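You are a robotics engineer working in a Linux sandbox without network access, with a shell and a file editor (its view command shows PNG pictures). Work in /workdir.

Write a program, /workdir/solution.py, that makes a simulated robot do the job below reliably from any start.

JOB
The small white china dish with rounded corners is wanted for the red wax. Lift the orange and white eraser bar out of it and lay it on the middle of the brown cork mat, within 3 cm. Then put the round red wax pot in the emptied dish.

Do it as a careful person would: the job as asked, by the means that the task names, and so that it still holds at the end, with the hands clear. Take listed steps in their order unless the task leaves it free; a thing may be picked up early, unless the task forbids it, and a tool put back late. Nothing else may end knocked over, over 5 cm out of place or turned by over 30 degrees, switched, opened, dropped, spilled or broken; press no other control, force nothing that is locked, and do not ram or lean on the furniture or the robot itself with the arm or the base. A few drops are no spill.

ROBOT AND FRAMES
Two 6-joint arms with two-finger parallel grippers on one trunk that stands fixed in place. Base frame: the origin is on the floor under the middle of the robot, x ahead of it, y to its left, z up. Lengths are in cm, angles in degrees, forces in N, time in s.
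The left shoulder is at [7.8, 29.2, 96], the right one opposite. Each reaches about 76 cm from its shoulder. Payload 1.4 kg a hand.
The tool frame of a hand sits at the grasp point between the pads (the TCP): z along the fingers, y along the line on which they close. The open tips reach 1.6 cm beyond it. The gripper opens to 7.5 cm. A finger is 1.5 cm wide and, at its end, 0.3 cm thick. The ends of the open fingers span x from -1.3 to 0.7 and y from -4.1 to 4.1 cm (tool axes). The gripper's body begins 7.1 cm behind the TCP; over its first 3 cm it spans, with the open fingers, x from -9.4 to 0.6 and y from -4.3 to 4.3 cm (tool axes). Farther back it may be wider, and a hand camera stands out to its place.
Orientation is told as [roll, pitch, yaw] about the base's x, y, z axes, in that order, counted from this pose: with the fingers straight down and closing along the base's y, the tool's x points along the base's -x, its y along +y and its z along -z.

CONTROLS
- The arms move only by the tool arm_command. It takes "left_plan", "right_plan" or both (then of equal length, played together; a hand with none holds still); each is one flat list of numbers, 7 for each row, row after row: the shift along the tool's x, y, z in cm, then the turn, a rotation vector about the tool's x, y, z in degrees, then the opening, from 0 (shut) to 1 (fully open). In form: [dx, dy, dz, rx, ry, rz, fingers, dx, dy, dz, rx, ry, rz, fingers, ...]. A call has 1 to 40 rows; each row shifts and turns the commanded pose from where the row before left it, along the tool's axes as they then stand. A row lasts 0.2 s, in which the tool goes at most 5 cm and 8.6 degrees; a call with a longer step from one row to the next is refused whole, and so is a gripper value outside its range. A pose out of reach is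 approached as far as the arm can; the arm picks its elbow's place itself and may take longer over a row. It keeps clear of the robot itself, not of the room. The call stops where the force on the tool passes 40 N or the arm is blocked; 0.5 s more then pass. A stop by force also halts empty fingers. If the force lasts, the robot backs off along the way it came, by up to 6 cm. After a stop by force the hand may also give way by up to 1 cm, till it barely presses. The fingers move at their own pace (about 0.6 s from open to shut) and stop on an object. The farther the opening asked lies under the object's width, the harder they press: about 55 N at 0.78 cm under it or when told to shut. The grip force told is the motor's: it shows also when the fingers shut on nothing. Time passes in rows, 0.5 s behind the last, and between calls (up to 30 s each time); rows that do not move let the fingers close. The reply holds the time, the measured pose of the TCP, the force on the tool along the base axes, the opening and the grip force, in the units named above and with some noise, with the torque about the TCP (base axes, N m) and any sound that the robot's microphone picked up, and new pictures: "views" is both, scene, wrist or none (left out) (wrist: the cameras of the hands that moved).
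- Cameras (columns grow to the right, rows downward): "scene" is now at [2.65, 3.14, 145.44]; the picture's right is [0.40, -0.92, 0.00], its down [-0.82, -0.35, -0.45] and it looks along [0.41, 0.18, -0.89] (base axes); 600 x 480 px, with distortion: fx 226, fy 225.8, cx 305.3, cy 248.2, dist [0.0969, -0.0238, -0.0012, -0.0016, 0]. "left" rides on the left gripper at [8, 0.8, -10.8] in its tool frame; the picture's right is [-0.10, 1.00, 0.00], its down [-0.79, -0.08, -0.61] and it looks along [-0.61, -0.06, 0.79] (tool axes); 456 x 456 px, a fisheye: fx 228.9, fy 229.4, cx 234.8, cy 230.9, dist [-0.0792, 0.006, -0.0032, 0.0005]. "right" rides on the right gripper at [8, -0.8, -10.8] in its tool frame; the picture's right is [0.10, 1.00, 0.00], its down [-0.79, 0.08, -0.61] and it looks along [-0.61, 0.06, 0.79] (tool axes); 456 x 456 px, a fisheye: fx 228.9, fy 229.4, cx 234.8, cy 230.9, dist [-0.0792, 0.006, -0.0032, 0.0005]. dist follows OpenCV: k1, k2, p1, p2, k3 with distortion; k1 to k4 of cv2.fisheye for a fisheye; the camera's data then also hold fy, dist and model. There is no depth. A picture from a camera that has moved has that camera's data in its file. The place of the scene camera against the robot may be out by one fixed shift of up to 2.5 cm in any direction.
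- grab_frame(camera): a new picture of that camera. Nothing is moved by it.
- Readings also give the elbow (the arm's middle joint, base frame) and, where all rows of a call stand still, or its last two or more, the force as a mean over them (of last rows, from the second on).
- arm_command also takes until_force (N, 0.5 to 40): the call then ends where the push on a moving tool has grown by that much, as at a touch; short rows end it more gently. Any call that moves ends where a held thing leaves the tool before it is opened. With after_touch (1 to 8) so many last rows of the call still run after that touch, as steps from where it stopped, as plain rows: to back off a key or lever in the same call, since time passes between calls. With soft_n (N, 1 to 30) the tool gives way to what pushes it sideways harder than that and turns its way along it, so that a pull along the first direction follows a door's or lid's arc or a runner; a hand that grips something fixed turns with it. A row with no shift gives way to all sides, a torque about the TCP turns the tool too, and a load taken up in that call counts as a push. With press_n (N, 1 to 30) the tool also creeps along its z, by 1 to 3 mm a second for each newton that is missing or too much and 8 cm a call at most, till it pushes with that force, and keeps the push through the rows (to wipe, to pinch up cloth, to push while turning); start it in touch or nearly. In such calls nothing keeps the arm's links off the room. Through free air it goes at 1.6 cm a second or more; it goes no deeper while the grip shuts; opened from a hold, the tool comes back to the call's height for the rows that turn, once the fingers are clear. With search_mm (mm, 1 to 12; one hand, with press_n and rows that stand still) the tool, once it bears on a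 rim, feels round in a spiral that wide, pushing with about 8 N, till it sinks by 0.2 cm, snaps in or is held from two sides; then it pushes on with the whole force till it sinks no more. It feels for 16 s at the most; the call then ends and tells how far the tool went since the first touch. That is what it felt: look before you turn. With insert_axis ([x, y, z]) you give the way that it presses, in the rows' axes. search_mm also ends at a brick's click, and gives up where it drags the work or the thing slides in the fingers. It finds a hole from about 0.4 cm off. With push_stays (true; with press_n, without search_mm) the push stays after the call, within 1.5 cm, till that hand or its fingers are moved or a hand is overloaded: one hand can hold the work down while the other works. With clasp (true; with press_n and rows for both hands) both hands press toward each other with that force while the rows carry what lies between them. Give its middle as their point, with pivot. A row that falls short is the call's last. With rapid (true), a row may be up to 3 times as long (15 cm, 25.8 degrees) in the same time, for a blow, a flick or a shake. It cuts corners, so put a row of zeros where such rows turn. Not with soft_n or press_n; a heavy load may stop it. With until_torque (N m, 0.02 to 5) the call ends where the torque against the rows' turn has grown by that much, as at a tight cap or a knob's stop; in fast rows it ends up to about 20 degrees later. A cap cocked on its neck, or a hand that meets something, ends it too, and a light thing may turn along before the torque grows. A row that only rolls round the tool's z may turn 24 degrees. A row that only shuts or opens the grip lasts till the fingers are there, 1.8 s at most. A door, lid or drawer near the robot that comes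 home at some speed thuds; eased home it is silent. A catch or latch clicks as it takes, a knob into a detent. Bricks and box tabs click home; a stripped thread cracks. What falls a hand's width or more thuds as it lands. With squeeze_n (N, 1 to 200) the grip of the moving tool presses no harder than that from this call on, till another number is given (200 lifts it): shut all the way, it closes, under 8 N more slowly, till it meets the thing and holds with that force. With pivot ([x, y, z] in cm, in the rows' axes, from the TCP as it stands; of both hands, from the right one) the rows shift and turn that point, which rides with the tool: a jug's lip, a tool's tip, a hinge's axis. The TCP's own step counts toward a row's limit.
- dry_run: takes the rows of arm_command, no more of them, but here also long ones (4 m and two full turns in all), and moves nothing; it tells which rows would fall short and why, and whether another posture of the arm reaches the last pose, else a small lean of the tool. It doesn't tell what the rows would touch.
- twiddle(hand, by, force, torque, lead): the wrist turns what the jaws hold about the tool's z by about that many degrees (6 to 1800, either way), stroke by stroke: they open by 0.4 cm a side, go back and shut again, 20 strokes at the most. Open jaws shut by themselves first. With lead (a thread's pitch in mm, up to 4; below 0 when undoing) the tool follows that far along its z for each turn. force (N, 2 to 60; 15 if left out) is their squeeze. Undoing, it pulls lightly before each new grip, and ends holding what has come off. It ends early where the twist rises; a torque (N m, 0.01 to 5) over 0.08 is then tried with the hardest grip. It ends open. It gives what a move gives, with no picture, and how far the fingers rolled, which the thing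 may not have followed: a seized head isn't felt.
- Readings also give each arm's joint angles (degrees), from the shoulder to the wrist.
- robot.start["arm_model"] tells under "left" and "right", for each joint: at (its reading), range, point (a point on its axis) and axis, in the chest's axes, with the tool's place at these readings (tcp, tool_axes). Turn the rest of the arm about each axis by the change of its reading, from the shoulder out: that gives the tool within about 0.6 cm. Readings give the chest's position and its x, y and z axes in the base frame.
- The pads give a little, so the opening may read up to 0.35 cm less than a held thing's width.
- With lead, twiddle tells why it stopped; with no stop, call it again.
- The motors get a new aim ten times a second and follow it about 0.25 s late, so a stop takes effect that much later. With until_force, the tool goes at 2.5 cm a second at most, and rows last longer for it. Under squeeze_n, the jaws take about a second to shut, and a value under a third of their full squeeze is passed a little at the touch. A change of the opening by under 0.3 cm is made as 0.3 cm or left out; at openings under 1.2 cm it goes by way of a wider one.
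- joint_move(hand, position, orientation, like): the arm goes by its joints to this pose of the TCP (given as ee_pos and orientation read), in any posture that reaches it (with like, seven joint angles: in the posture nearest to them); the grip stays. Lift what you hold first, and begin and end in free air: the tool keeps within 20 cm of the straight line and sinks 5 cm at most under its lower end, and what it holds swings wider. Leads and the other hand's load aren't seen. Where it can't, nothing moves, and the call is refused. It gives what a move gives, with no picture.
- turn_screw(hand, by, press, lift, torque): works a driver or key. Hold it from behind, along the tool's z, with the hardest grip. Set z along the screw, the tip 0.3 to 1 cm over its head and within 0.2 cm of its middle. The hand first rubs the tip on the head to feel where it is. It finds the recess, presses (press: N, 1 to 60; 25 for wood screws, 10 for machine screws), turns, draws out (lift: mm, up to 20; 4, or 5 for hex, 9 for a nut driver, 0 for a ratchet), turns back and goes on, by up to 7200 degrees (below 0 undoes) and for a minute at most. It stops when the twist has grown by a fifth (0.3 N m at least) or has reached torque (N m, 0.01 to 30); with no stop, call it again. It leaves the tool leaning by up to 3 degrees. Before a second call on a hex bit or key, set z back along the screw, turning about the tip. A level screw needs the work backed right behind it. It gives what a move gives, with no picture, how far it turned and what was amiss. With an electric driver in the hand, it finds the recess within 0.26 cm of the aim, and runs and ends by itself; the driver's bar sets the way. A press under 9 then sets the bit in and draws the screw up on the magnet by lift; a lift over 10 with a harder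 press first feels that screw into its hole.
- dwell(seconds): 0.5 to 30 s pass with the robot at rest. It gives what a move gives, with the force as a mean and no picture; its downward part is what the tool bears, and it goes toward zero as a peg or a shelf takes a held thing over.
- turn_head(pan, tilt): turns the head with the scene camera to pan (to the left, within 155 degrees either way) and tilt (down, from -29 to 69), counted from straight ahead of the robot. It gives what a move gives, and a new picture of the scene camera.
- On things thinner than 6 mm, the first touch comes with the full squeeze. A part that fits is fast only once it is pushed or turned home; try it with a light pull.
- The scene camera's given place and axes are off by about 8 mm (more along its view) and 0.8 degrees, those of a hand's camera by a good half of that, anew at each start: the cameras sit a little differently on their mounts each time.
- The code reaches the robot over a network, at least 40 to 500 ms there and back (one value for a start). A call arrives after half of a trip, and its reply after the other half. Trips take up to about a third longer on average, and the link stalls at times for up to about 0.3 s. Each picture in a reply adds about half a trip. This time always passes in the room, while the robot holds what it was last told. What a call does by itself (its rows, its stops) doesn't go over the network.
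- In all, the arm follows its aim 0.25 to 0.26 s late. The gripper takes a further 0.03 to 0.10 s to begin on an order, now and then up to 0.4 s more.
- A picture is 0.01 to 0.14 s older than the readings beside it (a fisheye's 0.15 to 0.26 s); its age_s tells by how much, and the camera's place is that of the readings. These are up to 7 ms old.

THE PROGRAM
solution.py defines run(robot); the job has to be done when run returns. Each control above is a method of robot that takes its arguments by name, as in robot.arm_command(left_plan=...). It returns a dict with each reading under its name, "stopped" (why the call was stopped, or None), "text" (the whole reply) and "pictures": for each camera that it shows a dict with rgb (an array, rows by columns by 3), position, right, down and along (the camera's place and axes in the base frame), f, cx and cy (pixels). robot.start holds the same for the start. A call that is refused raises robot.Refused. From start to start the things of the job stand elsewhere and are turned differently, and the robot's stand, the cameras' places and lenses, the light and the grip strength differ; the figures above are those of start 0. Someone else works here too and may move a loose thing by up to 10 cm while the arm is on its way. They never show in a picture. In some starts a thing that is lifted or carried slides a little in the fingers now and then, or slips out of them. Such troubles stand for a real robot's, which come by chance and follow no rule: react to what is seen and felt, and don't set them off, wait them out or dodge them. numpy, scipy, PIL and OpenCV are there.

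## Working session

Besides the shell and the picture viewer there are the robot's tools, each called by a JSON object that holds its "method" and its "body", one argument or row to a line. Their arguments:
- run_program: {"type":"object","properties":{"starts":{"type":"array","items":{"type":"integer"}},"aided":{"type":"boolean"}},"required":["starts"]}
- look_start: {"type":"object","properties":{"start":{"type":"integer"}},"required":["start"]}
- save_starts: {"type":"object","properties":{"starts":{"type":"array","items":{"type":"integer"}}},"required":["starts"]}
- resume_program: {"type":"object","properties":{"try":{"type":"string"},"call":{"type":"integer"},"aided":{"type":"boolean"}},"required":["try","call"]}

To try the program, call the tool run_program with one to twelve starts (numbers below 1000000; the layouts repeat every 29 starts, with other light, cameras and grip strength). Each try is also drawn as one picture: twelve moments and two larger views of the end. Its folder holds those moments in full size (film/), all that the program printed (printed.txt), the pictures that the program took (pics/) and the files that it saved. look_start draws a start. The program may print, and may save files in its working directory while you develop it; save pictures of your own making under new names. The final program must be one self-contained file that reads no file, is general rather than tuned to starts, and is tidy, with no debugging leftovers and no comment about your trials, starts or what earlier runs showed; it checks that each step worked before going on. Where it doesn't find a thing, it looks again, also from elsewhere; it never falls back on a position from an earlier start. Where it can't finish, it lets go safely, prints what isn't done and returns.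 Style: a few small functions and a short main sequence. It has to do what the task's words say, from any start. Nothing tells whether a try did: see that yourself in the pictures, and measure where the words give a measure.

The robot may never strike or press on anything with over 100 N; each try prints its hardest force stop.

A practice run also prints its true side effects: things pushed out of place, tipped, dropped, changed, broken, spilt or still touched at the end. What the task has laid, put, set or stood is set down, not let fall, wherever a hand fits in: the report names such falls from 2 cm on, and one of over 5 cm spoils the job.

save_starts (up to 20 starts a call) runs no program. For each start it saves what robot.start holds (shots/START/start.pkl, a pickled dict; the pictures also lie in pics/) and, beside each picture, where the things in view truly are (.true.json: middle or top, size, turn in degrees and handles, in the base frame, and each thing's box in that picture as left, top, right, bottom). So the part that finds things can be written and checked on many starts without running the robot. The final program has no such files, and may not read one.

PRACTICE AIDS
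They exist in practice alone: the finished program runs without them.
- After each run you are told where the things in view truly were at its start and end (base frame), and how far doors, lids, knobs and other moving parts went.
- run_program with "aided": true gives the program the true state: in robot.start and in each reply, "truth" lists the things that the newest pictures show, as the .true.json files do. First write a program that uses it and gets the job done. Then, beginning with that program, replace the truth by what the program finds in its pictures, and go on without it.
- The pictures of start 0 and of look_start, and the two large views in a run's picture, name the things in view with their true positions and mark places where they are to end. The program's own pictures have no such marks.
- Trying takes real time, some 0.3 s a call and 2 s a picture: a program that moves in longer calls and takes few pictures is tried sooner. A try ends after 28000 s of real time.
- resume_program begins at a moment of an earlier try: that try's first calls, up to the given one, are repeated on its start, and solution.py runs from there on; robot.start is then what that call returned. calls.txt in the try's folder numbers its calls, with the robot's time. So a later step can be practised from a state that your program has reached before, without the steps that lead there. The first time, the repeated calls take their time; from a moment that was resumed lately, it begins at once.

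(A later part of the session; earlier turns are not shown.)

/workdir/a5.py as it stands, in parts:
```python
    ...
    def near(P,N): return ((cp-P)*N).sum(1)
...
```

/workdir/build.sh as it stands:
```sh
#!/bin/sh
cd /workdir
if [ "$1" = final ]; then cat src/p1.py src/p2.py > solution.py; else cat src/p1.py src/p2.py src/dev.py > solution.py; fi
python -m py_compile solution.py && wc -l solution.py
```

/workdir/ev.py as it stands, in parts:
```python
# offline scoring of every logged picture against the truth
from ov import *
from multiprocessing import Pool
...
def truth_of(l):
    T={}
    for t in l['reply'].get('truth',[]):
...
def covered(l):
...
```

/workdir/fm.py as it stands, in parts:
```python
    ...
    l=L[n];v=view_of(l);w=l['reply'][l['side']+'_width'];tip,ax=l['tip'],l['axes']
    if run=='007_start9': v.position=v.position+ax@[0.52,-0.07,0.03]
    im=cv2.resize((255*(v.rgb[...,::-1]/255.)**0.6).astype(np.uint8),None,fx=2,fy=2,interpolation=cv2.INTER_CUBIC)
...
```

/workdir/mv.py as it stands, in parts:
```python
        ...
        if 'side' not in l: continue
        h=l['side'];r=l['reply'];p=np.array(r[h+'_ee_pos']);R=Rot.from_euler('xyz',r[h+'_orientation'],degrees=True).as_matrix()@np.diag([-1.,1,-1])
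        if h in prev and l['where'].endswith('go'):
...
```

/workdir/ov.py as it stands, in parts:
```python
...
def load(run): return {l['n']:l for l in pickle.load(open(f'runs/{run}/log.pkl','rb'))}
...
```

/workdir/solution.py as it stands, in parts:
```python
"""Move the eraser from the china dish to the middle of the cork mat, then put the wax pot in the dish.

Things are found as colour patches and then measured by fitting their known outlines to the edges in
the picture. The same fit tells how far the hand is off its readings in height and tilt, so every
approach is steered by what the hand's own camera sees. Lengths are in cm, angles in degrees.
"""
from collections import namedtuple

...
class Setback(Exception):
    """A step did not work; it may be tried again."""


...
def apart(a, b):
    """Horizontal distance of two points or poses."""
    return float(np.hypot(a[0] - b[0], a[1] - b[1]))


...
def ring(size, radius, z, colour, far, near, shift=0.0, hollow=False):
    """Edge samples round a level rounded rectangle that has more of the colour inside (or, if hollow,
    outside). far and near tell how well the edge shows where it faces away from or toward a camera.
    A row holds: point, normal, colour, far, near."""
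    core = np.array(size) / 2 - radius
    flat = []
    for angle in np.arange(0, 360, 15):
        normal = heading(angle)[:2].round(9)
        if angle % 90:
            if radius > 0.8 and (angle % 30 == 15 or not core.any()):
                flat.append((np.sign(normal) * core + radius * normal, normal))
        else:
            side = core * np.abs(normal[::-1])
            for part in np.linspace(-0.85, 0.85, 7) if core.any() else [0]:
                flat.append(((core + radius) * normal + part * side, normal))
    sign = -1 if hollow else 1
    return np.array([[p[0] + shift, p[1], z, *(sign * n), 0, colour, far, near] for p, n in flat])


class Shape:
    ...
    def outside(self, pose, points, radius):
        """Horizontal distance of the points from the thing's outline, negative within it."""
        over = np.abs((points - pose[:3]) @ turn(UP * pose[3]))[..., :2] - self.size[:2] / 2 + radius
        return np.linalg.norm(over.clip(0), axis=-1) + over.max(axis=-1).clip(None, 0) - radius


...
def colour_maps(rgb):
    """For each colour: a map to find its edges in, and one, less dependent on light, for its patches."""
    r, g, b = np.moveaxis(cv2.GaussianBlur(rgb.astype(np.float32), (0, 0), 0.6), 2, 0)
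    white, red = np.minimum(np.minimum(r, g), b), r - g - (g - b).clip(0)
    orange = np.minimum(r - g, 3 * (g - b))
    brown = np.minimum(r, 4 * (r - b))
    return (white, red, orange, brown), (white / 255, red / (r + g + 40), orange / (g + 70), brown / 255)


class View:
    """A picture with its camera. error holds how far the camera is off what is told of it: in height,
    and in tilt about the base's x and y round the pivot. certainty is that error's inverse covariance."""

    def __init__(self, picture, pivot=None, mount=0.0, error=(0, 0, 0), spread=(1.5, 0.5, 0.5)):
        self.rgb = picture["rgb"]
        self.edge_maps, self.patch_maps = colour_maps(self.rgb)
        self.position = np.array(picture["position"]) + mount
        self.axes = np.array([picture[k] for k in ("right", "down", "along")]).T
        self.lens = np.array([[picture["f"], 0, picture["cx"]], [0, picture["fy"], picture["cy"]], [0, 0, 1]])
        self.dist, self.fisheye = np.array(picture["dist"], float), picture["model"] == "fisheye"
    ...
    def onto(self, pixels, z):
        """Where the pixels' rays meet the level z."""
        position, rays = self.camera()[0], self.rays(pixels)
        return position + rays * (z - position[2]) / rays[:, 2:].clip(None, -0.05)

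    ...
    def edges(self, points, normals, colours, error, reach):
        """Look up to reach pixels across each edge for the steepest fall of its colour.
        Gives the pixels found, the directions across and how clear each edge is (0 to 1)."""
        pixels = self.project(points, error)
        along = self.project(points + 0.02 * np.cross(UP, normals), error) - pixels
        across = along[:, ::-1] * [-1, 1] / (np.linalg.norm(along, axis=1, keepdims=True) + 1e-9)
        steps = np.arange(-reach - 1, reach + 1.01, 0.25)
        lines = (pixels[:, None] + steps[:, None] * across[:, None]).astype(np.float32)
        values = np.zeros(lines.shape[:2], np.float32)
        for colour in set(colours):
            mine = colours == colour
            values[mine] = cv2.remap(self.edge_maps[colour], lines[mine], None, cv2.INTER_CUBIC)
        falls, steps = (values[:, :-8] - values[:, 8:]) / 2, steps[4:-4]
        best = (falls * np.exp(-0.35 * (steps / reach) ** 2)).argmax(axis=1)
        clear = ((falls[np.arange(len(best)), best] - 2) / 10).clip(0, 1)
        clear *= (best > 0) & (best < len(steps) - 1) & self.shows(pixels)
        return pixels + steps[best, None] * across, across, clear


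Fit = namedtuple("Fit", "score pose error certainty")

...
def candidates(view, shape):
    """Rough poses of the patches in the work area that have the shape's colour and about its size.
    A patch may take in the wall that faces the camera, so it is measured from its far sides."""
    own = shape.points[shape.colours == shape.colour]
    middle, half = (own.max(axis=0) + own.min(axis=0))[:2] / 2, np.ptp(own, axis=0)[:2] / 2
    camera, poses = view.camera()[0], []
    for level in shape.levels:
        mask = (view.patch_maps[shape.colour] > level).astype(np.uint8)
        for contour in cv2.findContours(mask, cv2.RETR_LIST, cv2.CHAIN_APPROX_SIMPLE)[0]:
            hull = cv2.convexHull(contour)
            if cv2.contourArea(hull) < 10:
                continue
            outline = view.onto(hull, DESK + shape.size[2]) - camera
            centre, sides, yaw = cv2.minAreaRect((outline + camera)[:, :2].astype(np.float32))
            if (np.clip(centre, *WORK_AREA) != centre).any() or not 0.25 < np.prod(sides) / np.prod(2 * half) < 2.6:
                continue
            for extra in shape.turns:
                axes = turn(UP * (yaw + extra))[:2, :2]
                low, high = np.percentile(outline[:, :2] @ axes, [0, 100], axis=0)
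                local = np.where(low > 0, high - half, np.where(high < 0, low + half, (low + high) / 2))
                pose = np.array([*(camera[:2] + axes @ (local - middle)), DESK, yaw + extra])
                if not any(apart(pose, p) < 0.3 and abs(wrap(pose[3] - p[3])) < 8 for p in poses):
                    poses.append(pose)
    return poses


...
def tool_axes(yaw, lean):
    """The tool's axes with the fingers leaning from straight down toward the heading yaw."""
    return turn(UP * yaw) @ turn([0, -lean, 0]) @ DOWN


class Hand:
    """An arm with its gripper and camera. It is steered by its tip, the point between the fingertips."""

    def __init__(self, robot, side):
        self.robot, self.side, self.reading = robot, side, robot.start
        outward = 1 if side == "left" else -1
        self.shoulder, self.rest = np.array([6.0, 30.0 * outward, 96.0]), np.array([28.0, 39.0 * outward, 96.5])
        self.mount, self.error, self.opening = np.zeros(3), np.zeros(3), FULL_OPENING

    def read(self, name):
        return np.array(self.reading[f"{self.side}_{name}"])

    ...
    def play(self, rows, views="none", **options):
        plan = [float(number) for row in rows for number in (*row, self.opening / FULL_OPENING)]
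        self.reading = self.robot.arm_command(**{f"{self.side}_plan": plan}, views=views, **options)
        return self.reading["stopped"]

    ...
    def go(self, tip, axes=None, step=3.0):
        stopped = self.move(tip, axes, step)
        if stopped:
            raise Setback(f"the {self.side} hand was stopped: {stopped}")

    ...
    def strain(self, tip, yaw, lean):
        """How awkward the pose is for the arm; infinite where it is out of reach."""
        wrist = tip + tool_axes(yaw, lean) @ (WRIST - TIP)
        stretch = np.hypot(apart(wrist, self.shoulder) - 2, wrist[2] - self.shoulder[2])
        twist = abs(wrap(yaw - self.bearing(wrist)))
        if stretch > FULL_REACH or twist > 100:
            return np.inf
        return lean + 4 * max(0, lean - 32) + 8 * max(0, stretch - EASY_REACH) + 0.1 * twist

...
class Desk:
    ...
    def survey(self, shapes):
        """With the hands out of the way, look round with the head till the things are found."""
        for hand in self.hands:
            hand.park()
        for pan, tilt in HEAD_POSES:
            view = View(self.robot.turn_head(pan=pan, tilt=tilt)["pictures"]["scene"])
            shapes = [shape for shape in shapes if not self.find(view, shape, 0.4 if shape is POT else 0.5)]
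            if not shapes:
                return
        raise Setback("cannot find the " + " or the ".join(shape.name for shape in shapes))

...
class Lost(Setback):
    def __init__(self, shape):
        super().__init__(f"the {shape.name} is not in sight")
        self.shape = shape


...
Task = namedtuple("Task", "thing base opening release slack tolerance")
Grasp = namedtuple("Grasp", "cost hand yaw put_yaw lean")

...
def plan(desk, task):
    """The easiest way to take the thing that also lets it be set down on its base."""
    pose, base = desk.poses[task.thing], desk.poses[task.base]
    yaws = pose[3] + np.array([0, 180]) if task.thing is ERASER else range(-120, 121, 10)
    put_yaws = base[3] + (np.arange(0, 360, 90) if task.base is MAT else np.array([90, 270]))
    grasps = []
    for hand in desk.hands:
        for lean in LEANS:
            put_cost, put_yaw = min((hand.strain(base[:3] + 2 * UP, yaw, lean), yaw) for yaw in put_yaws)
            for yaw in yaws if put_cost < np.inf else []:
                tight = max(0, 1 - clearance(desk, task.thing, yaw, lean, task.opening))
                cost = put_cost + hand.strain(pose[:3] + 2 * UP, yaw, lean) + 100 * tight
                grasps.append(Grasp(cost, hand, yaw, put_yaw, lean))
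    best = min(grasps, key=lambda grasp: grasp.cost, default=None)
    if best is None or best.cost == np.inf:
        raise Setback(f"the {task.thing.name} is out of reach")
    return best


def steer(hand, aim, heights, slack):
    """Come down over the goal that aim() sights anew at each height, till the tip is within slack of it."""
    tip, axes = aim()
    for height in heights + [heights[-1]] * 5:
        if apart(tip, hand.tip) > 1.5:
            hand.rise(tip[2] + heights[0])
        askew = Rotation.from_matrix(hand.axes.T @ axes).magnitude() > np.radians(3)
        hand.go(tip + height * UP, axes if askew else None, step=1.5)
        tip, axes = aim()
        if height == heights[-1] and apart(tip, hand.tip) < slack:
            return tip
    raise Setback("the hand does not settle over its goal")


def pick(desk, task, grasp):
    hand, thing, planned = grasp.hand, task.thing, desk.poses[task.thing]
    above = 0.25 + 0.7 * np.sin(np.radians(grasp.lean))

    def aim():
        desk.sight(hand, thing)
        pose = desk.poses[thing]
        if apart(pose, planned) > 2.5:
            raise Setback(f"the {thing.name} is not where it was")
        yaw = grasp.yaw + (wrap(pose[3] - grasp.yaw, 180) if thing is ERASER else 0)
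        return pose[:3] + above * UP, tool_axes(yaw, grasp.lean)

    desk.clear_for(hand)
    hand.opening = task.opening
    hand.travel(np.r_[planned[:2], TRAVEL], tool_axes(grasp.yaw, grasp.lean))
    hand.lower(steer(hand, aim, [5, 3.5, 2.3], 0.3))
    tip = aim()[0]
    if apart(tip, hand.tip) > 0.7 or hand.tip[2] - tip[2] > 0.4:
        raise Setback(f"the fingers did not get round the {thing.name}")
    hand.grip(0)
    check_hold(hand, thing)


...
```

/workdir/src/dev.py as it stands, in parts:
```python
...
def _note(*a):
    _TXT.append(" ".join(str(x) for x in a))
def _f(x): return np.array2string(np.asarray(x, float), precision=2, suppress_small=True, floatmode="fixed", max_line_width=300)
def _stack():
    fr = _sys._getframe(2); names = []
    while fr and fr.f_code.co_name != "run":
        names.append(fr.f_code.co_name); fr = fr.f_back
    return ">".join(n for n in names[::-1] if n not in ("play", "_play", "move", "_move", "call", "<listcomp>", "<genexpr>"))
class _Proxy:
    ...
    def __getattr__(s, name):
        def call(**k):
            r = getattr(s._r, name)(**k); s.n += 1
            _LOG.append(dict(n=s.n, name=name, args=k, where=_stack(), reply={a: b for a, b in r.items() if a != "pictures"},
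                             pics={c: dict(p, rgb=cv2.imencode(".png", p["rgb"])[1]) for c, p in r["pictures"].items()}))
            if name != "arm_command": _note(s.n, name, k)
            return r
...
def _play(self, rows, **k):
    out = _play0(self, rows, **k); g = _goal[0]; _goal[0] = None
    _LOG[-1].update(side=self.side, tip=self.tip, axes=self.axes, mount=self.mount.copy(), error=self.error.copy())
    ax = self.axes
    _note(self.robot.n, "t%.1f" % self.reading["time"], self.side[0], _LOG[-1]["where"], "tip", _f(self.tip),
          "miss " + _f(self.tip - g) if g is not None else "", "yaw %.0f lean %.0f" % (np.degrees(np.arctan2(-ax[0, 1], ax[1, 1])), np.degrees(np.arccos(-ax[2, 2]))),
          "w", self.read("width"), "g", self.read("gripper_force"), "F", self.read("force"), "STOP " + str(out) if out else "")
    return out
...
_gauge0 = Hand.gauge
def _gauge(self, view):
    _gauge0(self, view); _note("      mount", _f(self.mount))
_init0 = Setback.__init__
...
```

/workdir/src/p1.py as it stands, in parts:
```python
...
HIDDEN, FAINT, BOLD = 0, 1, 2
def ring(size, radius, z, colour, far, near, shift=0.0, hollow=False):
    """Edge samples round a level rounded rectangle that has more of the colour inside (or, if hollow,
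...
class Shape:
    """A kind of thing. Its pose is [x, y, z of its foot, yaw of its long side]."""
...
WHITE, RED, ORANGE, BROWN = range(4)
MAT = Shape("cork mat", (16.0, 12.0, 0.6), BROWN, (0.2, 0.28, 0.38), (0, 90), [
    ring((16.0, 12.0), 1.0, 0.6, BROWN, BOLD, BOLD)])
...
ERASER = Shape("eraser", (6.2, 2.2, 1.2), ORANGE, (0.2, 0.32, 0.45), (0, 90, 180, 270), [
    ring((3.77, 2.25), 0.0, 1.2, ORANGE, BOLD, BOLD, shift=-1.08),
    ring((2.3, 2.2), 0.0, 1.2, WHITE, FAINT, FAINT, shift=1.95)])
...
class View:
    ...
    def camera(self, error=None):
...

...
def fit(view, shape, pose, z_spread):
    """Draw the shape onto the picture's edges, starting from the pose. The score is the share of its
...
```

```bash
cd /workdir && python - <<'E'
from ev import *
S=[]
for d in sorted(glob.glob('runs/00[67]_start*')):
    for l in load(d[5:]).values():
        F=dict(l.get('fits',[]))
        if 'put' in l['where'] and 'eraser' in F and 'cork mat' in F:
            v=covered(l);T=truth_of(l);tz=[t for t in l['reply']['truth'] if t['name']=='eraser'][0]['centre'][2]-.6
            g=F['eraser'][1].copy();v.error=F['eraser'][2].copy();v.certainty=np.diag([1e4,.3,.3]);f=fit(v,ERASER,g,1)
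            v.certainty=np.diag([2,.2,.2]);S.append((v,F['cork mat'][1],f,tz,l))
def mk(rings): return Shape("cork mat",(16,12,.6),BROWN,(0.2,0.28,0.38),(0,90),rings)
for name,sh in [('top',MAT),('foot',mk([ring((16,12),1,.6,BROWN,BOLD,HIDDEN),ring((16,12),1,0,BROWN,HIDDEN,BOLD)])),('mid',mk([ring((16,12),1,.6,BROWN,BOLD,HIDDEN),ring((16,12),1,0.3,BROWN,HIDDEN,BOLD)])),('both',mk([ring((16,12),1,.6,BROWN,BOLD,FAINT),ring((16,12),1,0,BROWN,HIDDEN,BOLD)])),('both2',mk([ring((16,12),1,.6,BROWN,BOLD,BOLD),ring((16,12),1,0,BROWN,HIDDEN,FAINT)]))]:
    R=[]
    for v,m,f,tz,l in S:
        g=fit(v,sh,m,.05);c1,a1=v.camera(f.error);c0,a0=v.camera(g.error);got=c0+a0@a1.T@(f.pose[:3]-c1)
        R.append([got[2]-tz,g.score])
    print(name,np.mean(R,0),np.std(R,0),np.min(R,0),np.max(R,0))
E
```

```text
top [-0.06  0.96] [0.15 0.03] [-0.32  0.9 ] [0.56 1.  ]
foot [-0.04  0.9 ] [0.16 0.06] [-0.31  0.69] [0.59 1.  ]
mid [-0.05  0.93] [0.15 0.04] [-0.3   0.84] [0.56 1.  ]
both [-0.05  0.91] [0.15 0.07] [-0.33  0.75] [0.56 1.  ]
both2 [-0.05  0.91] [0.15 0.06] [-0.33  0.78] [0.56 1.  ]
```

```bash
cd /workdir && cp src/p1.py src/p1_v1.py && cp src/p2.py src/p2_v1.py && cat > src/p1.py <<'E'
"""Move the eraser from the china dish to the middle of the cork mat, then put the wax pot in the dish.

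Things are found as colour patches and then measured by fitting their known outlines to the edges in
the picture. The same fit tells how far the hand is off its readings in height and tilt, so every
approach is steered by what the hand's own camera sees. Lengths are in cm, angles in degrees.
A thing's pose is [x, y, z, yaw, pitch, roll], taken at the middle of its underside.
"""
from collections import namedtuple
from itertools import cycle, islice

import cv2
import numpy as np
from scipy.spatial.transform import Rotation

DESK = 76.0
UP = np.array([0.0, 0.0, 1.0])
WORK_AREA = np.array([[22.0, -48.0], [78.0, 38.0]])


class Setback(Exception):
    """A step did not work; it may be tried again."""


# ---------------------------------------------------------------- geometry

def turn(vector):
    return Rotation.from_rotvec(vector, degrees=True).as_matrix()


def frame(yaw, pitch=0, roll=0):
    return Rotation.from_euler("ZYX", [yaw, pitch, roll], degrees=True).as_matrix()


def heading(yaw):
    return np.array([np.cos(np.radians(yaw)), np.sin(np.radians(yaw)), 0.0])


def wrap(angle, period=360):
    return (angle + period / 2) % period - period / 2


def apart(a, b):
    """Horizontal distance of two points or poses."""
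    return float(np.hypot(a[0] - b[0], a[1] - b[1]))


# ---------------------------------------------------------------- the things

WHITE, RED, ORANGE, BROWN = range(4)
HIDDEN, FAINT, BOLD = range(3)


def ring(size, radius, z, colour, far, near, shift=0.0, hollow=False):
    """Edge samples round a level rounded rectangle that has more of the colour inside (or, if hollow,
    outside). far and near tell how well the edge shows where it faces away from or toward a camera.
    A row holds: point, normal, colour, far, near."""
    core = np.array(size) / 2 - radius
    flat = []
    for angle in np.arange(0, 360, 15):
        normal = heading(angle)[:2].round(9)
        if angle % 90:
            if radius > 0.8 and (angle % 30 == 15 or not core.any()):
                flat.append((np.sign(normal) * core + radius * normal, normal))
        else:
            side = core * np.abs(normal[::-1])
            for part in np.linspace(-0.85, 0.85, 7) if core.any() else [0]:
                flat.append(((core + radius) * normal + part * side, normal))
    sign = -1 if hollow else 1
    return np.array([[p[0] + shift, p[1], z, *(sign * n), 0, colour, far, near] for p, n in flat])


class Shape:
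    """A kind of thing: a rounded block with edges to look for. Its patches are sought at the given levels
    of its colour, and turns are the yaws against a patch's sides at which it looks different."""

    def __init__(self, name, size, radius, colour, levels, turns, rings):
        self.name, self.size, self.radius = name, np.array(size), radius
        self.colour, self.levels, self.turns = colour, levels, turns
        edges = np.vstack(rings)
        self.points, self.normals = edges[:, :3], edges[:, 3:6]
        self.colours, self.far, self.near = edges[:, 6:].astype(int).T
        self.hull = np.vstack([ring(size[:2], radius, z, colour, BOLD, BOLD)[:, :3] for z in (0, size[2])])

    def placed(self, pose):
        axes = frame(*pose[3:])
        return self.points @ axes.T + pose[:3], self.normals @ axes.T

    def body(self, pose):
        return self.hull @ frame(*pose[3:]).T + pose[:3]

    def outside(self, pose, points):
        """Horizontal distance of the points from the thing's outline, negative within it."""
        over = np.abs((points - pose[:3]) @ frame(pose[3]))[..., :2] - self.size[:2] / 2 + self.radius
        return np.linalg.norm(over.clip(0), axis=-1) + over.max(axis=-1).clip(None, 0) - self.radius


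MAT = Shape("cork mat", (16.0, 12.0, 0.6), 1.0, BROWN, (0.2, 0.28, 0.38), (0, 90), [
    ring((16.0, 12.0), 1.0, 0.6, BROWN, BOLD, BOLD)])
DISH = Shape("dish", (7.5, 6.0, 2.0), 1.27, WHITE, (0.27, 0.37, 0.5), (0, 90), [
    ring((7.55, 6.04), 1.27, 2.0, WHITE, BOLD, FAINT),
    ring((6.91, 5.4), 0.95, 2.0, WHITE, FAINT, FAINT, hollow=True),
    ring((7.39, 5.89), 1.27, 0.4, WHITE, HIDDEN, BOLD)])
POT = Shape("wax pot", (4.3, 4.3, 1.8), 2.15, RED, (0.1, 0.2, 0.32), (0,), [
    ring((4.14, 4.14), 2.07, 1.78, RED, BOLD, FAINT),
    ring((2.4, 2.4), 1.2, 1.8, WHITE, BOLD, BOLD),
    ring((4.0, 4.0), 2.0, 0.1, RED, HIDDEN, BOLD)])
ERASER = Shape("eraser", (6.2, 2.2, 1.2), 0.0, ORANGE, (0.2, 0.32, 0.45), (0, 90, 180, 270), [
    ring((3.77, 2.25), 0.0, 1.2, ORANGE, BOLD, BOLD, shift=-1.08),
    ring((2.3, 2.2), 0.0, 1.2, WHITE, FAINT, FAINT, shift=1.95)])


# ---------------------------------------------------------------- seeing

def colour_maps(rgb):
    """For each colour: a map to find its edges in, and one, less dependent on light, for its patches."""
    r, g, b = np.moveaxis(cv2.GaussianBlur(rgb.astype(np.float32), (0, 0), 0.6), 2, 0)
    white, red = np.minimum(np.minimum(r, g), b), r - g - (g - b).clip(0)
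    orange = np.minimum(r - g, 3 * (g - b))
    brown = np.minimum(r, 4 * (r - b))
    return (white, red, orange, brown), (white / 255, red / (r + g + 40), orange / (g + 70), brown / 255)


class View:
    """A picture with its camera. error holds how far the camera is off what is told of it: in height,
    and in tilt about the base's x and y round the pivot. certainty is that error's inverse covariance."""

    def __init__(self, picture, pivot=None, mount=0.0, error=(0, 0, 0), spread=(1.5, 0.5, 0.5)):
        self.rgb = picture["rgb"]
        self.edge_maps, self.patch_maps = colour_maps(self.rgb)
        self.position = np.array(picture["position"]) + mount
        self.axes = np.array([picture[k] for k in ("right", "down", "along")]).T
        self.lens = np.array([[picture["f"], 0, picture["cx"]], [0, picture["fy"], picture["cy"]], [0, 0, 1]])
        self.dist, self.fisheye = np.array(picture["dist"], float), picture["model"] == "fisheye"
        self.pivot = self.position if pivot is None else pivot
        self.error, self.certainty = np.array(error, float), np.diag(1 / np.square(spread))
        self.free = np.zeros(self.rgb.shape[:2], np.uint8)
        self.free[6:-6, 6:-6] = 1
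        if self.fisheye:
            radius = len(self.free) // 2
            self.free &= cv2.circle(np.zeros_like(self.free), (radius, radius), radius - 6, 1, -1)

    def camera(self, error=None):
        lift, *tilt = self.error if error is None else error
        tilted = turn([*tilt, 0])
        return self.pivot + tilted @ (self.position - self.pivot) + lift * UP, tilted @ self.axes

    def project(self, points, error=None):
        position, axes = self.camera(error)
        local = (points - position) @ axes
        local[:, 2] = local[:, 2].clip(0.1)
        model = cv2.fisheye if self.fisheye else cv2
        return model.projectPoints(local[:, None], np.zeros(3), np.zeros(3), self.lens, self.dist)[0][:, 0]

    def rays(self, pixels):
        model = cv2.fisheye if self.fisheye else cv2
        flat = model.undistortPoints(np.array(pixels, float).reshape(-1, 1, 2), self.lens, self.dist)[:, 0]
        rays = np.c_[flat, np.ones(len(flat))] @ self.camera()[1].T
        return rays / np.linalg.norm(rays, axis=1, keepdims=True)

    def onto(self, pixels, z):
        """Where the pixels' rays meet the level z."""
        position, rays = self.camera()[0], self.rays(pixels)
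        return position + rays * (z - position[2]) / rays[:, 2:].clip(None, -0.05)

    def cover(self, corners):
        """Leave out what a convex body with these corners hides."""
        outline = cv2.convexHull(self.project(corners).round().astype(np.int32))
        cv2.polylines(cv2.fillConvexPoly(self.free, outline, 0), [outline], True, 0, 4)

    def shows(self, pixels):
        columns, rows = pixels.round().clip(0, np.array(self.free.shape[::-1]) - 1).astype(int).T
        return self.free[rows, columns] > 0

    def edges(self, points, normals, colours, error, reach):
        """Look up to reach pixels across each edge for the steepest fall of its colour.
        Gives the pixels found, the directions across and how clear each edge is (0 to 1)."""
        pixels = self.project(points, error)
        along = self.project(points + 0.02 * np.cross(UP, normals), error) - pixels
        across = along[:, ::-1] * [-1, 1] / (np.linalg.norm(along, axis=1, keepdims=True) + 1e-9)
        steps = np.arange(-reach - 1, reach + 1.01, 0.25)
        lines = (pixels[:, None] + steps[:, None] * across[:, None]).astype(np.float32)
        values = np.zeros(lines.shape[:2], np.float32)
        for colour in set(colours):
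            mine = colours == colour
            values[mine] = cv2.remap(self.edge_maps[colour], lines[mine], None, cv2.INTER_CUBIC)
        falls, steps = (values[:, :-8] - values[:, 8:]) / 2, steps[4:-4]
        best = (falls * np.exp(-0.35 * (steps / reach) ** 2)).argmax(axis=1)
        clear = ((falls[np.arange(len(best)), best] - 2) / 10).clip(0, 1)
        found = pixels + steps[best, None] * across
        return found, across, clear * ((best > 0) & (best < len(steps) - 1) & self.shows(found))


Fit = namedtuple("Fit", "score pose error certainty")


def fit(view, shape, pose, loose=False):
    """Draw the shape onto the picture's edges, starting from the pose. Unless loose, it keeps its height
    and tilt. The score is the share of its edges in sight that are then matched."""
    guess = np.r_[pose, view.error]
    spread = [7, 7, 0.7 if loose else 0.1, 30 if shape.turns[1:] else 0.1] + 2 * [10 if loose else 0.1]
    state, prior = guess.copy(), np.diag(np.r_[1 / np.square(spread), 0, 0, 0])
    prior[6:, 6:] = view.certainty
    extent = np.ptp(view.project(shape.placed(pose)[0]), axis=0).mean()
    for share in (0.13, 0.09, 0.05, 0.03, 0.02, 0):
        reach = float(np.clip(share * extent, 1.75, 14))
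        points, normals = shape.placed(state[:6])
        facing = ((view.camera(state[6:])[0] - points) * normals).sum(axis=1) > 0
        used = np.where(facing, shape.near, shape.far) >= (BOLD if share > 0.04 else FAINT)
        found, across, clear = view.edges(points[used], normals[used], shape.colours[used], state[6:], reach)

        def misses(trial):
            return ((view.project(shape.placed(trial[:6])[0][used], trial[6:]) - found) * across).sum(axis=1)

        miss = misses(state)
        slopes = np.array([misses(state + 0.01 * unit) - miss for unit in np.eye(9)]).T / 0.01
        step = np.zeros(9)
        for scale in reach * np.array([1, 0.5, 0.3, 0.3]):
            weights = clear / (1 + ((miss + slopes @ step) / scale) ** 2) / max(1, reach / 2) ** 2
            total = slopes.T @ (weights[:, None] * slopes) + prior
            step = -np.linalg.solve(total, slopes.T @ (weights * miss) + prior @ (state - guess))
        state += step
    in_sight = view.shows(view.project(points[used], state[6:])) | (clear > 0)
    score = np.sum(clear * (np.abs(miss + slopes @ step) < 1.0)) / max(in_sight.sum(), 0.7 * used.sum())
    return Fit(score, state[:6], state[6:], np.linalg.inv(np.linalg.inv(total)[6:, 6:]))


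def candidates(view, shape):
    """Rough poses of the patches in the work area that have the shape's colour and about its size.
    A patch may take in the wall that faces the camera, so it is measured from its far sides."""
    own = shape.points[shape.colours == shape.colour]
    middle, half = (own.max(axis=0) + own.min(axis=0))[:2] / 2, np.ptp(own, axis=0)[:2] / 2
    camera, poses = view.camera()[0], []
    for level in shape.levels:
        mask = (view.patch_maps[shape.colour] > level).astype(np.uint8)
        for contour in cv2.findContours(mask, cv2.RETR_LIST, cv2.CHAIN_APPROX_SIMPLE)[0]:
            hull = cv2.convexHull(contour)
            if cv2.contourArea(hull) < 10:
                continue
            outline = view.onto(hull, DESK + shape.size[2]) - camera
            centre, sides, yaw = cv2.minAreaRect((outline + camera)[:, :2].astype(np.float32))
            if (np.clip(centre, *WORK_AREA) != centre).any() or not 0.25 < np.prod(sides) / np.prod(2 * half) < 2.6:
                continue
            for extra in shape.turns:
                axes = frame(yaw + extra)[:2, :2]
                low, high = np.percentile(outline[:, :2] @ axes, [0, 100], axis=0)
                local = np.where(low > 0, high - half, np.where(high < 0, low + half, (low + high) / 2))
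                pose = np.array([*(camera[:2] + axes @ (local - middle)), DESK, yaw + extra, 0, 0])
                if not any(apart(pose, p) < 0.3 and abs(wrap(pose[3] - p[3])) < 8 for p in poses):
                    poses.append(pose)
    return poses


def fingertip(view, point):
    """The pixel of a dark finger's apex near the point, or None if it does not stand against something light."""
    left, top = (view.project(point[None])[0] - [22, 20]).astype(int)
    patch = view.rgb[top:top + 46, left:left + 44, 0].astype(np.float32)
    patch = cv2.GaussianBlur(cv2.resize(patch, None, fx=8, fy=8, interpolation=cv2.INTER_CUBIC), (0, 0), 3)
    dark, light = np.percentile(patch, [1, 65])
    labels = cv2.connectedComponents((patch < 0.6 * dark + 0.4 * light).astype(np.uint8))[1]
    finger = np.bincount(labels[-1], weights=labels[-1] > 0).argmax()
    rows, columns = np.nonzero(labels == finger)
    apex = columns[rows < rows.min() + 16]
    if light - dark < 25 or rows.min() < 5 or np.ptp(apex) > 56:
        return None
    return (np.array([apex.mean(), rows.min()]) + 0.5) / 8 - 0.5 + [left, top]
E
cat > src/p2.py <<'E'


# ---------------------------------------------------------------- the hands

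DOWN = np.diag([-1.0, 1.0, -1.0])
TIP = np.array([0.0, 0.0, 1.5])
APEX = np.array([0.62, 0.0, 1.48])
FINGER = np.array([[0.65, 0, 1.55], [0.65, 0.25, 1.55], [-2, 0, -0.3], [0.65, 0, -7], [0.65, 2.5, -6.3]])
WRIST = np.array([-4.3, 0.0, -24.1])
FULL_OPENING, SQUEEZE = 7.5, 22
EASY_REACH, FULL_REACH = 46.0, 51.0
LEANS = range(10, 41, 2)
EMPTY_HEIGHT, LOAD_HEIGHT = 7.5, 3.3


def tool_axes(yaw, lean):
    """The tool's axes with the fingers leaning from straight down toward the heading yaw."""
    return frame(yaw, -lean) @ DOWN


class Hand:
    """An arm with its gripper and camera. It is steered by its tip, the point between the fingertips.
    mount is how far the camera sits off its told place, error how far the hand is off its readings
    (as in View), and load the thing in the fingers."""

    def __init__(self, robot, side):
        self.robot, self.side, self.reading = robot, side, robot.start
        outward = 1 if side == "left" else -1
        self.shoulder, self.rest = np.array([6.0, 30.0 * outward, 96.0]), np.array([28.0, 39.0 * outward, 96.5])
        self.mount, self.error, self.opening = np.zeros(3), np.zeros(3), FULL_OPENING
        self.load = self.load_place = self.load_axes = None

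    def read(self, name):
        return np.array(self.reading[f"{self.side}_{name}"])

    @property
    def read_axes(self):
        return frame(*self.read("orientation")[::-1]) @ DOWN

    @property
    def axes(self):
        return turn([*self.error[1:], 0]) @ self.read_axes

    @property
    def tip(self):
        return self.read("ee_pos") + self.error[0] * UP + self.axes @ TIP

    @property
    def load_pose(self):
        angles = Rotation.from_matrix(self.axes @ self.load_axes).as_euler("ZYX", degrees=True)
        return np.r_[self.tip + self.axes @ self.load_place, angles]

    @property
    def lowest(self):
        """The height of the tip or, if it hangs lower, of the load."""
        return min(self.tip[2], self.load.body(self.load_pose)[:, 2].min()) if self.load else self.tip[2]

    def hold(self, shape, pose):
        self.load = shape
        self.load_place, self.load_axes = (pose[:3] - self.tip) @ self.axes, self.axes.T @ frame(*pose[3:])

    def holds(self):
        return self.load is not None and -0.6 < self.read("width") - self.load.size[1] < 0.3

    def bearing(self, point):
        return np.degrees(np.arctan2(point[1] - self.shoulder[1], point[0] - self.shoulder[0]))

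    def strain(self, tip, yaw, lean):
        """How awkward the pose is for the arm; infinite where it is out of reach."""
        wrist = tip + tool_axes(yaw, lean) @ (WRIST - TIP)
        stretch = np.hypot(apart(wrist, self.shoulder) - 2, wrist[2] - self.shoulder[2])
        twist = abs(wrap(yaw - self.bearing(wrist)))
        if stretch > FULL_REACH or twist > 100:
            return np.inf
        return lean + max(0, lean - 30) + 12 * max(0, stretch - EASY_REACH) + 0.15 * twist

    def play(self, rows, views="none", **options):
        plan = [float(number) for row in rows for number in (*row, self.opening / FULL_OPENING)]
        self.reading = self.robot.arm_command(**{f"{self.side}_plan": plan}, views=views, **options)
        return self.reading["stopped"]

    def move(self, tip, axes=None, step=3.0):
        """Go straight toward the pose, step cm a row. Tells why the move was stopped, if it was."""
        axes = self.axes if axes is None else axes
        shift = tip - self.tip - (axes - self.axes) @ TIP
        spin = Rotation.from_matrix(self.axes.T @ axes).as_rotvec(degrees=True)
        count = min(40, 1 + int(max(np.linalg.norm(shift) / step, np.linalg.norm(spin) / 7)))
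        return self.play([np.r_[shift @ self.read_axes @ turn(spin * k / count), spin] / count for k in range(count)])

    def go(self, tip, axes=None):
        stopped = self.move(tip, axes, 1.5 if self.load else 3.0)
        if stopped:
            raise Setback(f"the {self.side} hand was stopped: {stopped}")

    def rise(self):
        """Go straight up to the height for travel. Joint friction draws a rising hand toward the shoulder
        and leaves it short, so it is led a little outward and then corrected."""
        start = self.tip
        height = DESK + (LOAD_HEIGHT if self.load else EMPTY_HEIGHT)
        if self.lowest < height - 0.3:
            self.go(start + 0.4 * heading(self.bearing(start)) + 1.6 * UP)
        for _ in range(3):
            if self.lowest < height - 0.3:
                self.go(np.r_[start[:2], self.tip[2] + height - self.lowest])

    def sink(self, tip):
        """Ease down to the point, or till the soft arm meets something. Corrections toward or away from
        the shoulder are kept small, because larger ones reverse a joint and let the hand drop."""
        outward, spare = heading(self.bearing(tip)), self.tip[2] - tip[2] + 2.0
        while self.tip[2] > tip[2] + 0.12 and spare > 0:
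            height = self.tip[2] - tip[2]
            drop = min(height, max(0.8, height / 2))
            aside = (tip - self.tip) * [1, 1, 0]
            aside += (np.clip(aside @ outward, -drop / 4, drop / 4) - aside @ outward) * outward
            if self.move(self.tip + aside - drop * UP, step=0.8):
                return
            spare -= max(drop, 0.4)

    def travel(self, point, axes=None):
        """Go to over the point, clear of the things on the desk."""
        self.rise()
        self.go(np.r_[point[:2], min(self.tip[2], DESK + EMPTY_HEIGHT + 1)], axes)

    def park(self):
        if not self.load and np.linalg.norm(self.tip - self.rest) > 4:
            self.rise()
            self.go(self.rest, DOWN)

    def grip(self, opening):
        self.opening = opening
        self.play(np.zeros((3, 6)), squeeze_n=SQUEEZE)

    def release(self):
        self.grip(min(self.read("width") + 0.9, FULL_OPENING))
        self.load = None
        self.rise()

    def let_go(self):
        """Set down where the hand is whatever it still holds."""
        if self.holds():
            self.sink(self.tip - (self.lowest - DESK) * UP)
        if self.load:
            self.release()

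    def look(self):
        """A view from the hand, without what its fingers and its load hide. The load is measured anew."""
        self.play(np.zeros((1, 6)), views="wrist")
        view = View(self.reading["pictures"][self.side], self.read("ee_pos"), self.read_axes @ self.mount,
                    self.error, spread=(0.7, 2.2, 2.2))
        for side in (-1, 1):
            view.cover(self.tip + ((FINGER + [0, self.read("width") / 2, 0]) * [1, side, 1] - TIP) @ self.axes.T)
        if self.holds():
            seen = fit(view, self.load, self.load_pose, loose=True)
            if seen.score > 0.5:
                self.error = view.error = seen.error
                self.hold(self.load, seen.pose)
            view.cover(self.load.body(self.load_pose))
        return view

    def gauge(self, view):
        """Correct the camera's mount by where it sees the fingertips. Tells whether the mount was right already."""
        apex, span = self.tip + self.axes @ (APEX - TIP), self.axes[:, 1] * (self.read("width") + 0.36)
        pixels = [fingertip(view, apex + side * span / 2) for side in (-1, 1)]
        if any(pixel is None for pixel in pixels):
            return False
        rays = view.rays(pixels)
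        depths = np.linalg.lstsq(np.c_[-rays[0], rays[1]], span, rcond=None)[0]
        change = (apex - view.camera()[0] - depths @ rays / 2) @ self.axes
        if np.linalg.norm(self.mount + change) > 1.8 or np.linalg.norm(depths * [-1, 1] @ rays - span) > 0.3:
            return False
        settled = np.linalg.norm(change) < 0.2
        self.mount += change / 2 if settled else change
        return settled


# ---------------------------------------------------------------- the desk

HEAD_POSES = [(0, 56), (-15, 50), (15, 62), (-30, 60), (20, 45)]
FLOORS = {DISH: 0.4, MAT: 0.6}


class Lost(Setback):
    """A thing is not in sight."""


class Desk:
    """The hands, and where the things were last seen."""

    def __init__(self, robot):
        self.robot, self.poses, self.head_poses = robot, {}, cycle(HEAD_POSES)
        self.hands = [Hand(robot, "right"), Hand(robot, "left")]

    def make_way(self, hand=None):
        for other in self.hands:
            if other is not hand:
                other.park()

    def resting(self, shape, pose):
        """The pose, laid level on what is under it."""
        floors = [z for base, z in FLOORS.items() if shape not in FLOORS and base in self.poses
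                  and base.outside(self.poses[base], pose[:3]) < 0]
        return np.r_[pose[:2], DESK + max(floors, default=0), pose[3], 0, 0]

    def find(self, view, shape):
        """Note the thing's pose if the view shows it, and tell whether it does."""
        guesses = candidates(view, shape) + ([self.poses[shape]] if shape in self.poses else [])
        fits = [fit(view, shape, self.resting(shape, pose)) for pose in guesses]
        best = max(fits, key=lambda one: one.score, default=None)
        if best is None or best.score < (0.4 if shape is POT else 0.55):
            return False
        view.error, view.certainty = best.error, best.certainty
        self.poses[shape] = best.pose
        return True

    def sight(self, hand, *wanted):
        """Find the things with the hand's camera. The dish and the mat, if near, steady the measurement."""
        view = hand.look()
        for shape in (DISH, MAT, ERASER, POT):
            if shape in wanted or (shape in FLOORS and apart(self.poses[shape], hand.tip) < 10):
                if not self.find(view, shape) and shape in wanted:
                    raise Lost(f"the {shape.name} is not in sight")
        hand.error = view.error

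    def views(self):
        """Views of the whole work area: from the head, and then from each free hand in turn."""
        self.make_way()
        for pan, tilt in islice(self.head_poses, len(HEAD_POSES)):
            yield View(self.robot.turn_head(pan=pan, tilt=tilt)["pictures"]["scene"])
        if not any(hand.load for hand in self.hands):
            for hand in self.hands:
                self.make_way(hand)
                for yaw in np.array([0, -25, -50]) * np.sign(hand.shoulder[1]):
                    hand.go(np.r_[(hand.shoulder + 48 * heading(yaw))[:2], DESK + 14], tool_axes(yaw, 20))
                    yield hand.look()

    def survey(self, *shapes):
        for view in self.views():
            shapes = [shape for shape in shapes if not self.find(view, shape)]
            if not shapes:
                return
        raise Lost("cannot find the " + " or the ".join(shape.name for shape in shapes))

    def search(self, hand, shape):
        """Find a thing again: from where the hand is, from farther back, and then from everywhere."""
        for back in (0, 5, 6):
            hand.travel(hand.tip - back * heading(hand.bearing(hand.tip)))
            try:
                return self.sight(hand, shape)
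            except Lost:
                continue
        self.survey(shape)


# ---------------------------------------------------------------- the job

Task = namedtuple("Task", "thing base opening words")
Grasp = namedtuple("Grasp", "cost hand yaw put_yaw lean")

TASKS = [Task(ERASER, MAT, 3.4, "the eraser is not on the middle of the cork mat"),
         Task(POT, DISH, 6.2, "the wax pot is not in the dish")]


def calibrate(desk, hand):
    """Hold the fingertips in front of the light mat till the hand's camera measures them twice alike."""
    desk.make_way(hand)
    hand.opening = 3.8
    yaw = hand.bearing(desk.poses[MAT])
    lean = min(LEANS, key=lambda lean: hand.strain(desk.poses[MAT][:3] - 7 * heading(yaw) + 6 * UP, yaw, lean))
    axes = tool_axes(yaw, lean)
    line_of_sight = axes @ [-7.4, 0, 12.3]
    for height in (5.5, 5, 4.5, 4, 3.5):
        tip = desk.poses[MAT][:3] + FLOORS[MAT] * UP + line_of_sight * height / line_of_sight[2]
        if apart(tip, hand.tip) > 2:
            hand.travel(tip, axes)
        hand.sink(tip)
        view = hand.look()
        if hand.gauge(view):
            return
        desk.find(view, MAT)
        hand.error = view.error


def clearance(desk, task, yaw, lean):
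    """The least gap between the wall of the dish and the fingers, when they are open round the thing."""
    edges = np.array([[0.7, 0.2, 0], [-0.8, 0.2, 0], [0.7, 0.5, -2], [-0.5, 0.45, -1.5], [-1.6, 0.4, -1]])
    edges = np.vstack([(edges + [0, task.opening / 2, 0]) * [1, side, 1] for side in (-1, 1)])
    points = desk.poses[task.thing][:3] + edges @ tool_axes(yaw, lean).T
    return np.abs(DISH.outside(desk.poses[DISH], points) + 0.15).min() - 0.15


def plan(desk, task):
    """The easiest way to take the thing that also lets it be set down on its base. The eraser is taken
    across its width; in the dish there is room for the fingers only along the dish's length."""
    pose, base = desk.poses[task.thing], desk.poses[task.base]
    yaws = pose[3] + np.array([0, 180]) if task.thing is ERASER else range(-120, 121, 10)
    put_yaws = base[3] + np.array([90, 270] if task.base is DISH else [0, 90, 180, 270])
    grasps = []
    for hand in desk.hands:
        for lean in LEANS:
            put_cost, put_yaw = min((hand.strain(base[:3] + 2 * UP, yaw, lean), yaw) for yaw in put_yaws)
            for yaw in yaws if put_cost < np.inf else []:
                tightness = max(0, 1 - clearance(desk, task, yaw, lean))
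                cost = put_cost + hand.strain(pose[:3] + 2 * UP, yaw, lean) + 100 * tightness
                grasps.append(Grasp(cost, hand, yaw, put_yaw, lean))
    best = min(grasps, key=lambda grasp: grasp.cost, default=None)
    if best is None or best.cost == np.inf:
        raise Setback(f"the {task.thing.name} is out of reach")
    return best


def steer(hand, aim, heights):
    """Bring the tip down to the goal that aim() sights anew at each height, and tell how far off it ends.
    The last stretch is begun only from right over the goal."""
    lead = np.zeros(3)
    goal, axes = aim()
    for slack in (0.3, 0.35, 0.45, 0.6):
        hand.travel(goal + lead, axes)
        goal, axes = aim()
        for height in heights:
            if apart(goal, hand.tip) < 1.8:
                hand.sink(goal + height * UP)
                goal, axes = aim()
        if apart(goal, hand.tip) < slack:
            hand.sink(goal)
            return hand.tip - aim()[0]
        if apart(goal, hand.tip) < 1.2:
            lead += (goal - hand.tip) / 2
    raise Setback("the hand does not settle over its goal")


def hover(desk, task, grasp):
    desk.make_way(grasp.hand)
    grasp.hand.rise()
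    grasp.hand.opening = task.opening
    grasp.hand.travel(desk.poses[task.thing], tool_axes(grasp.yaw, grasp.lean))


def pick(desk, task, grasp):
    hand, thing, planned = grasp.hand, task.thing, desk.poses[task.thing]

    def aim():
        desk.sight(hand, thing)
        pose = desk.poses[thing]
        if apart(pose, planned) > 2.5:
            raise Setback(f"the {thing.name} has moved")
        yaw = grasp.yaw + (wrap(pose[3] - grasp.yaw, 180) if thing is ERASER else 0)
        return pose[:3] + (0.28 + 0.7 * np.sin(np.radians(grasp.lean))) * UP, tool_axes(yaw, grasp.lean)

    miss = steer(hand, aim, (4.5, 2.3))
    if np.hypot(*miss[:2]) > 0.8 or miss[2] > 0.35:
        raise Setback(f"the fingers did not get round the {thing.name}")
    hand.grip(0)
    hand.hold(thing, desk.poses[thing])
    if not hand.holds():
        raise Setback(f"the fingers did not take the {thing.name}")


def put(desk, task, grasp):
    hand, thing, base = grasp.hand, task.thing, task.base

    def aim():
        if not hand.holds():
            raise Setback(f"the {thing.name} has slipped out of the fingers")
        desk.sight(hand, base)
        pose, middle = desk.poses[base], thing.body(hand.load_pose).mean(axis=0)
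        shift = np.r_[pose[:2] - middle[:2], pose[2] + FLOORS[base] - hand.lowest]
        return hand.tip + shift, tool_axes(grasp.put_yaw + wrap(pose[3] - grasp.put_yaw, 90), grasp.lean)

    for _ in range(3):
        hand.travel(desk.poses[base], tool_axes(grasp.put_yaw, grasp.lean))
        try:
            if steer(hand, aim, (2.2,))[2] < 0.6:
                hand.release()
                return desk.sight(hand, base, thing)
        except Lost:
            if not hand.load:
                raise
            desk.search(hand, base)
    raise Setback(f"the {thing.name} does not go down on the {base.name}")


def in_place(desk, task):
    pose, base = desk.poses[task.thing], desk.poses[task.base]
    return apart(pose, base) < 2 and task.base.outside(base, pose[:3]) < -2.2


def carry_out(desk, task):
    """Look at the thing from close by, and move it to its base till it is seen to lie there."""
    for _ in range(8):
        grasp = plan(desk, task)
        try:
            hover(desk, task, grasp)
            desk.sight(grasp.hand, task.thing)
            if not in_place(desk, task):
                rough, grasp = grasp, plan(desk, task)
                if grasp.hand is not rough.hand:
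                    hover(desk, task, grasp)
                pick(desk, task, grasp)
                put(desk, task, grasp)
            if in_place(desk, task):
                return
        except Setback as why:
            print(f"Trying again: {why}.")
            grasp.hand.let_go()
            desk.search(grasp.hand, task.thing)
    raise Setback("no try worked")


def run(robot):
    desk, undone = Desk(robot), list(TASKS)
    try:
        desk.survey(DISH, MAT, ERASER, POT)
        for hand in desk.hands:
            calibrate(desk, hand)
        while undone:
            carry_out(desk, undone[0])
            undone.pop(0)
    except Setback as why:
        print(f"Not done ({why}):", "; ".join(task.words for task in undone))
    for hand in desk.hands:
        hand.let_go()
        hand.park()
E
python - <<'E'
s=open('/workdir/src/dev.py').read()
s=s.replace('''    _gauge0(self, view); _note("      mount", _f(self.mount))''','''    ok = _gauge0(self, view); _note("      mount" if ok else "      gauge", _f(self.mount)); return ok''')
s=s.replace('''def _f(x): return np.array2string(np.asarray(x, float), precision=2, suppress_small=True, floatmode="fixed", max_line_width=300)''','''def _f(x): return "[" + " ".join("%.2f" % v if i < 3 else "%.0f" % v for i, v in enumerate(x)) + "]"''')
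s=s.replace('''"call", "<listcomp>"''','''"call", "carry_out", "go", "<listcomp>"''')
s=s.replace('''error=self.error.copy())''','''error=self.error.copy(), load=(self.load.name, self.load_pose) if self.load else None)''')
open('/workdir/src/dev.py','w').write(s)
E
./build.sh
```

```text
754 solution.py
```

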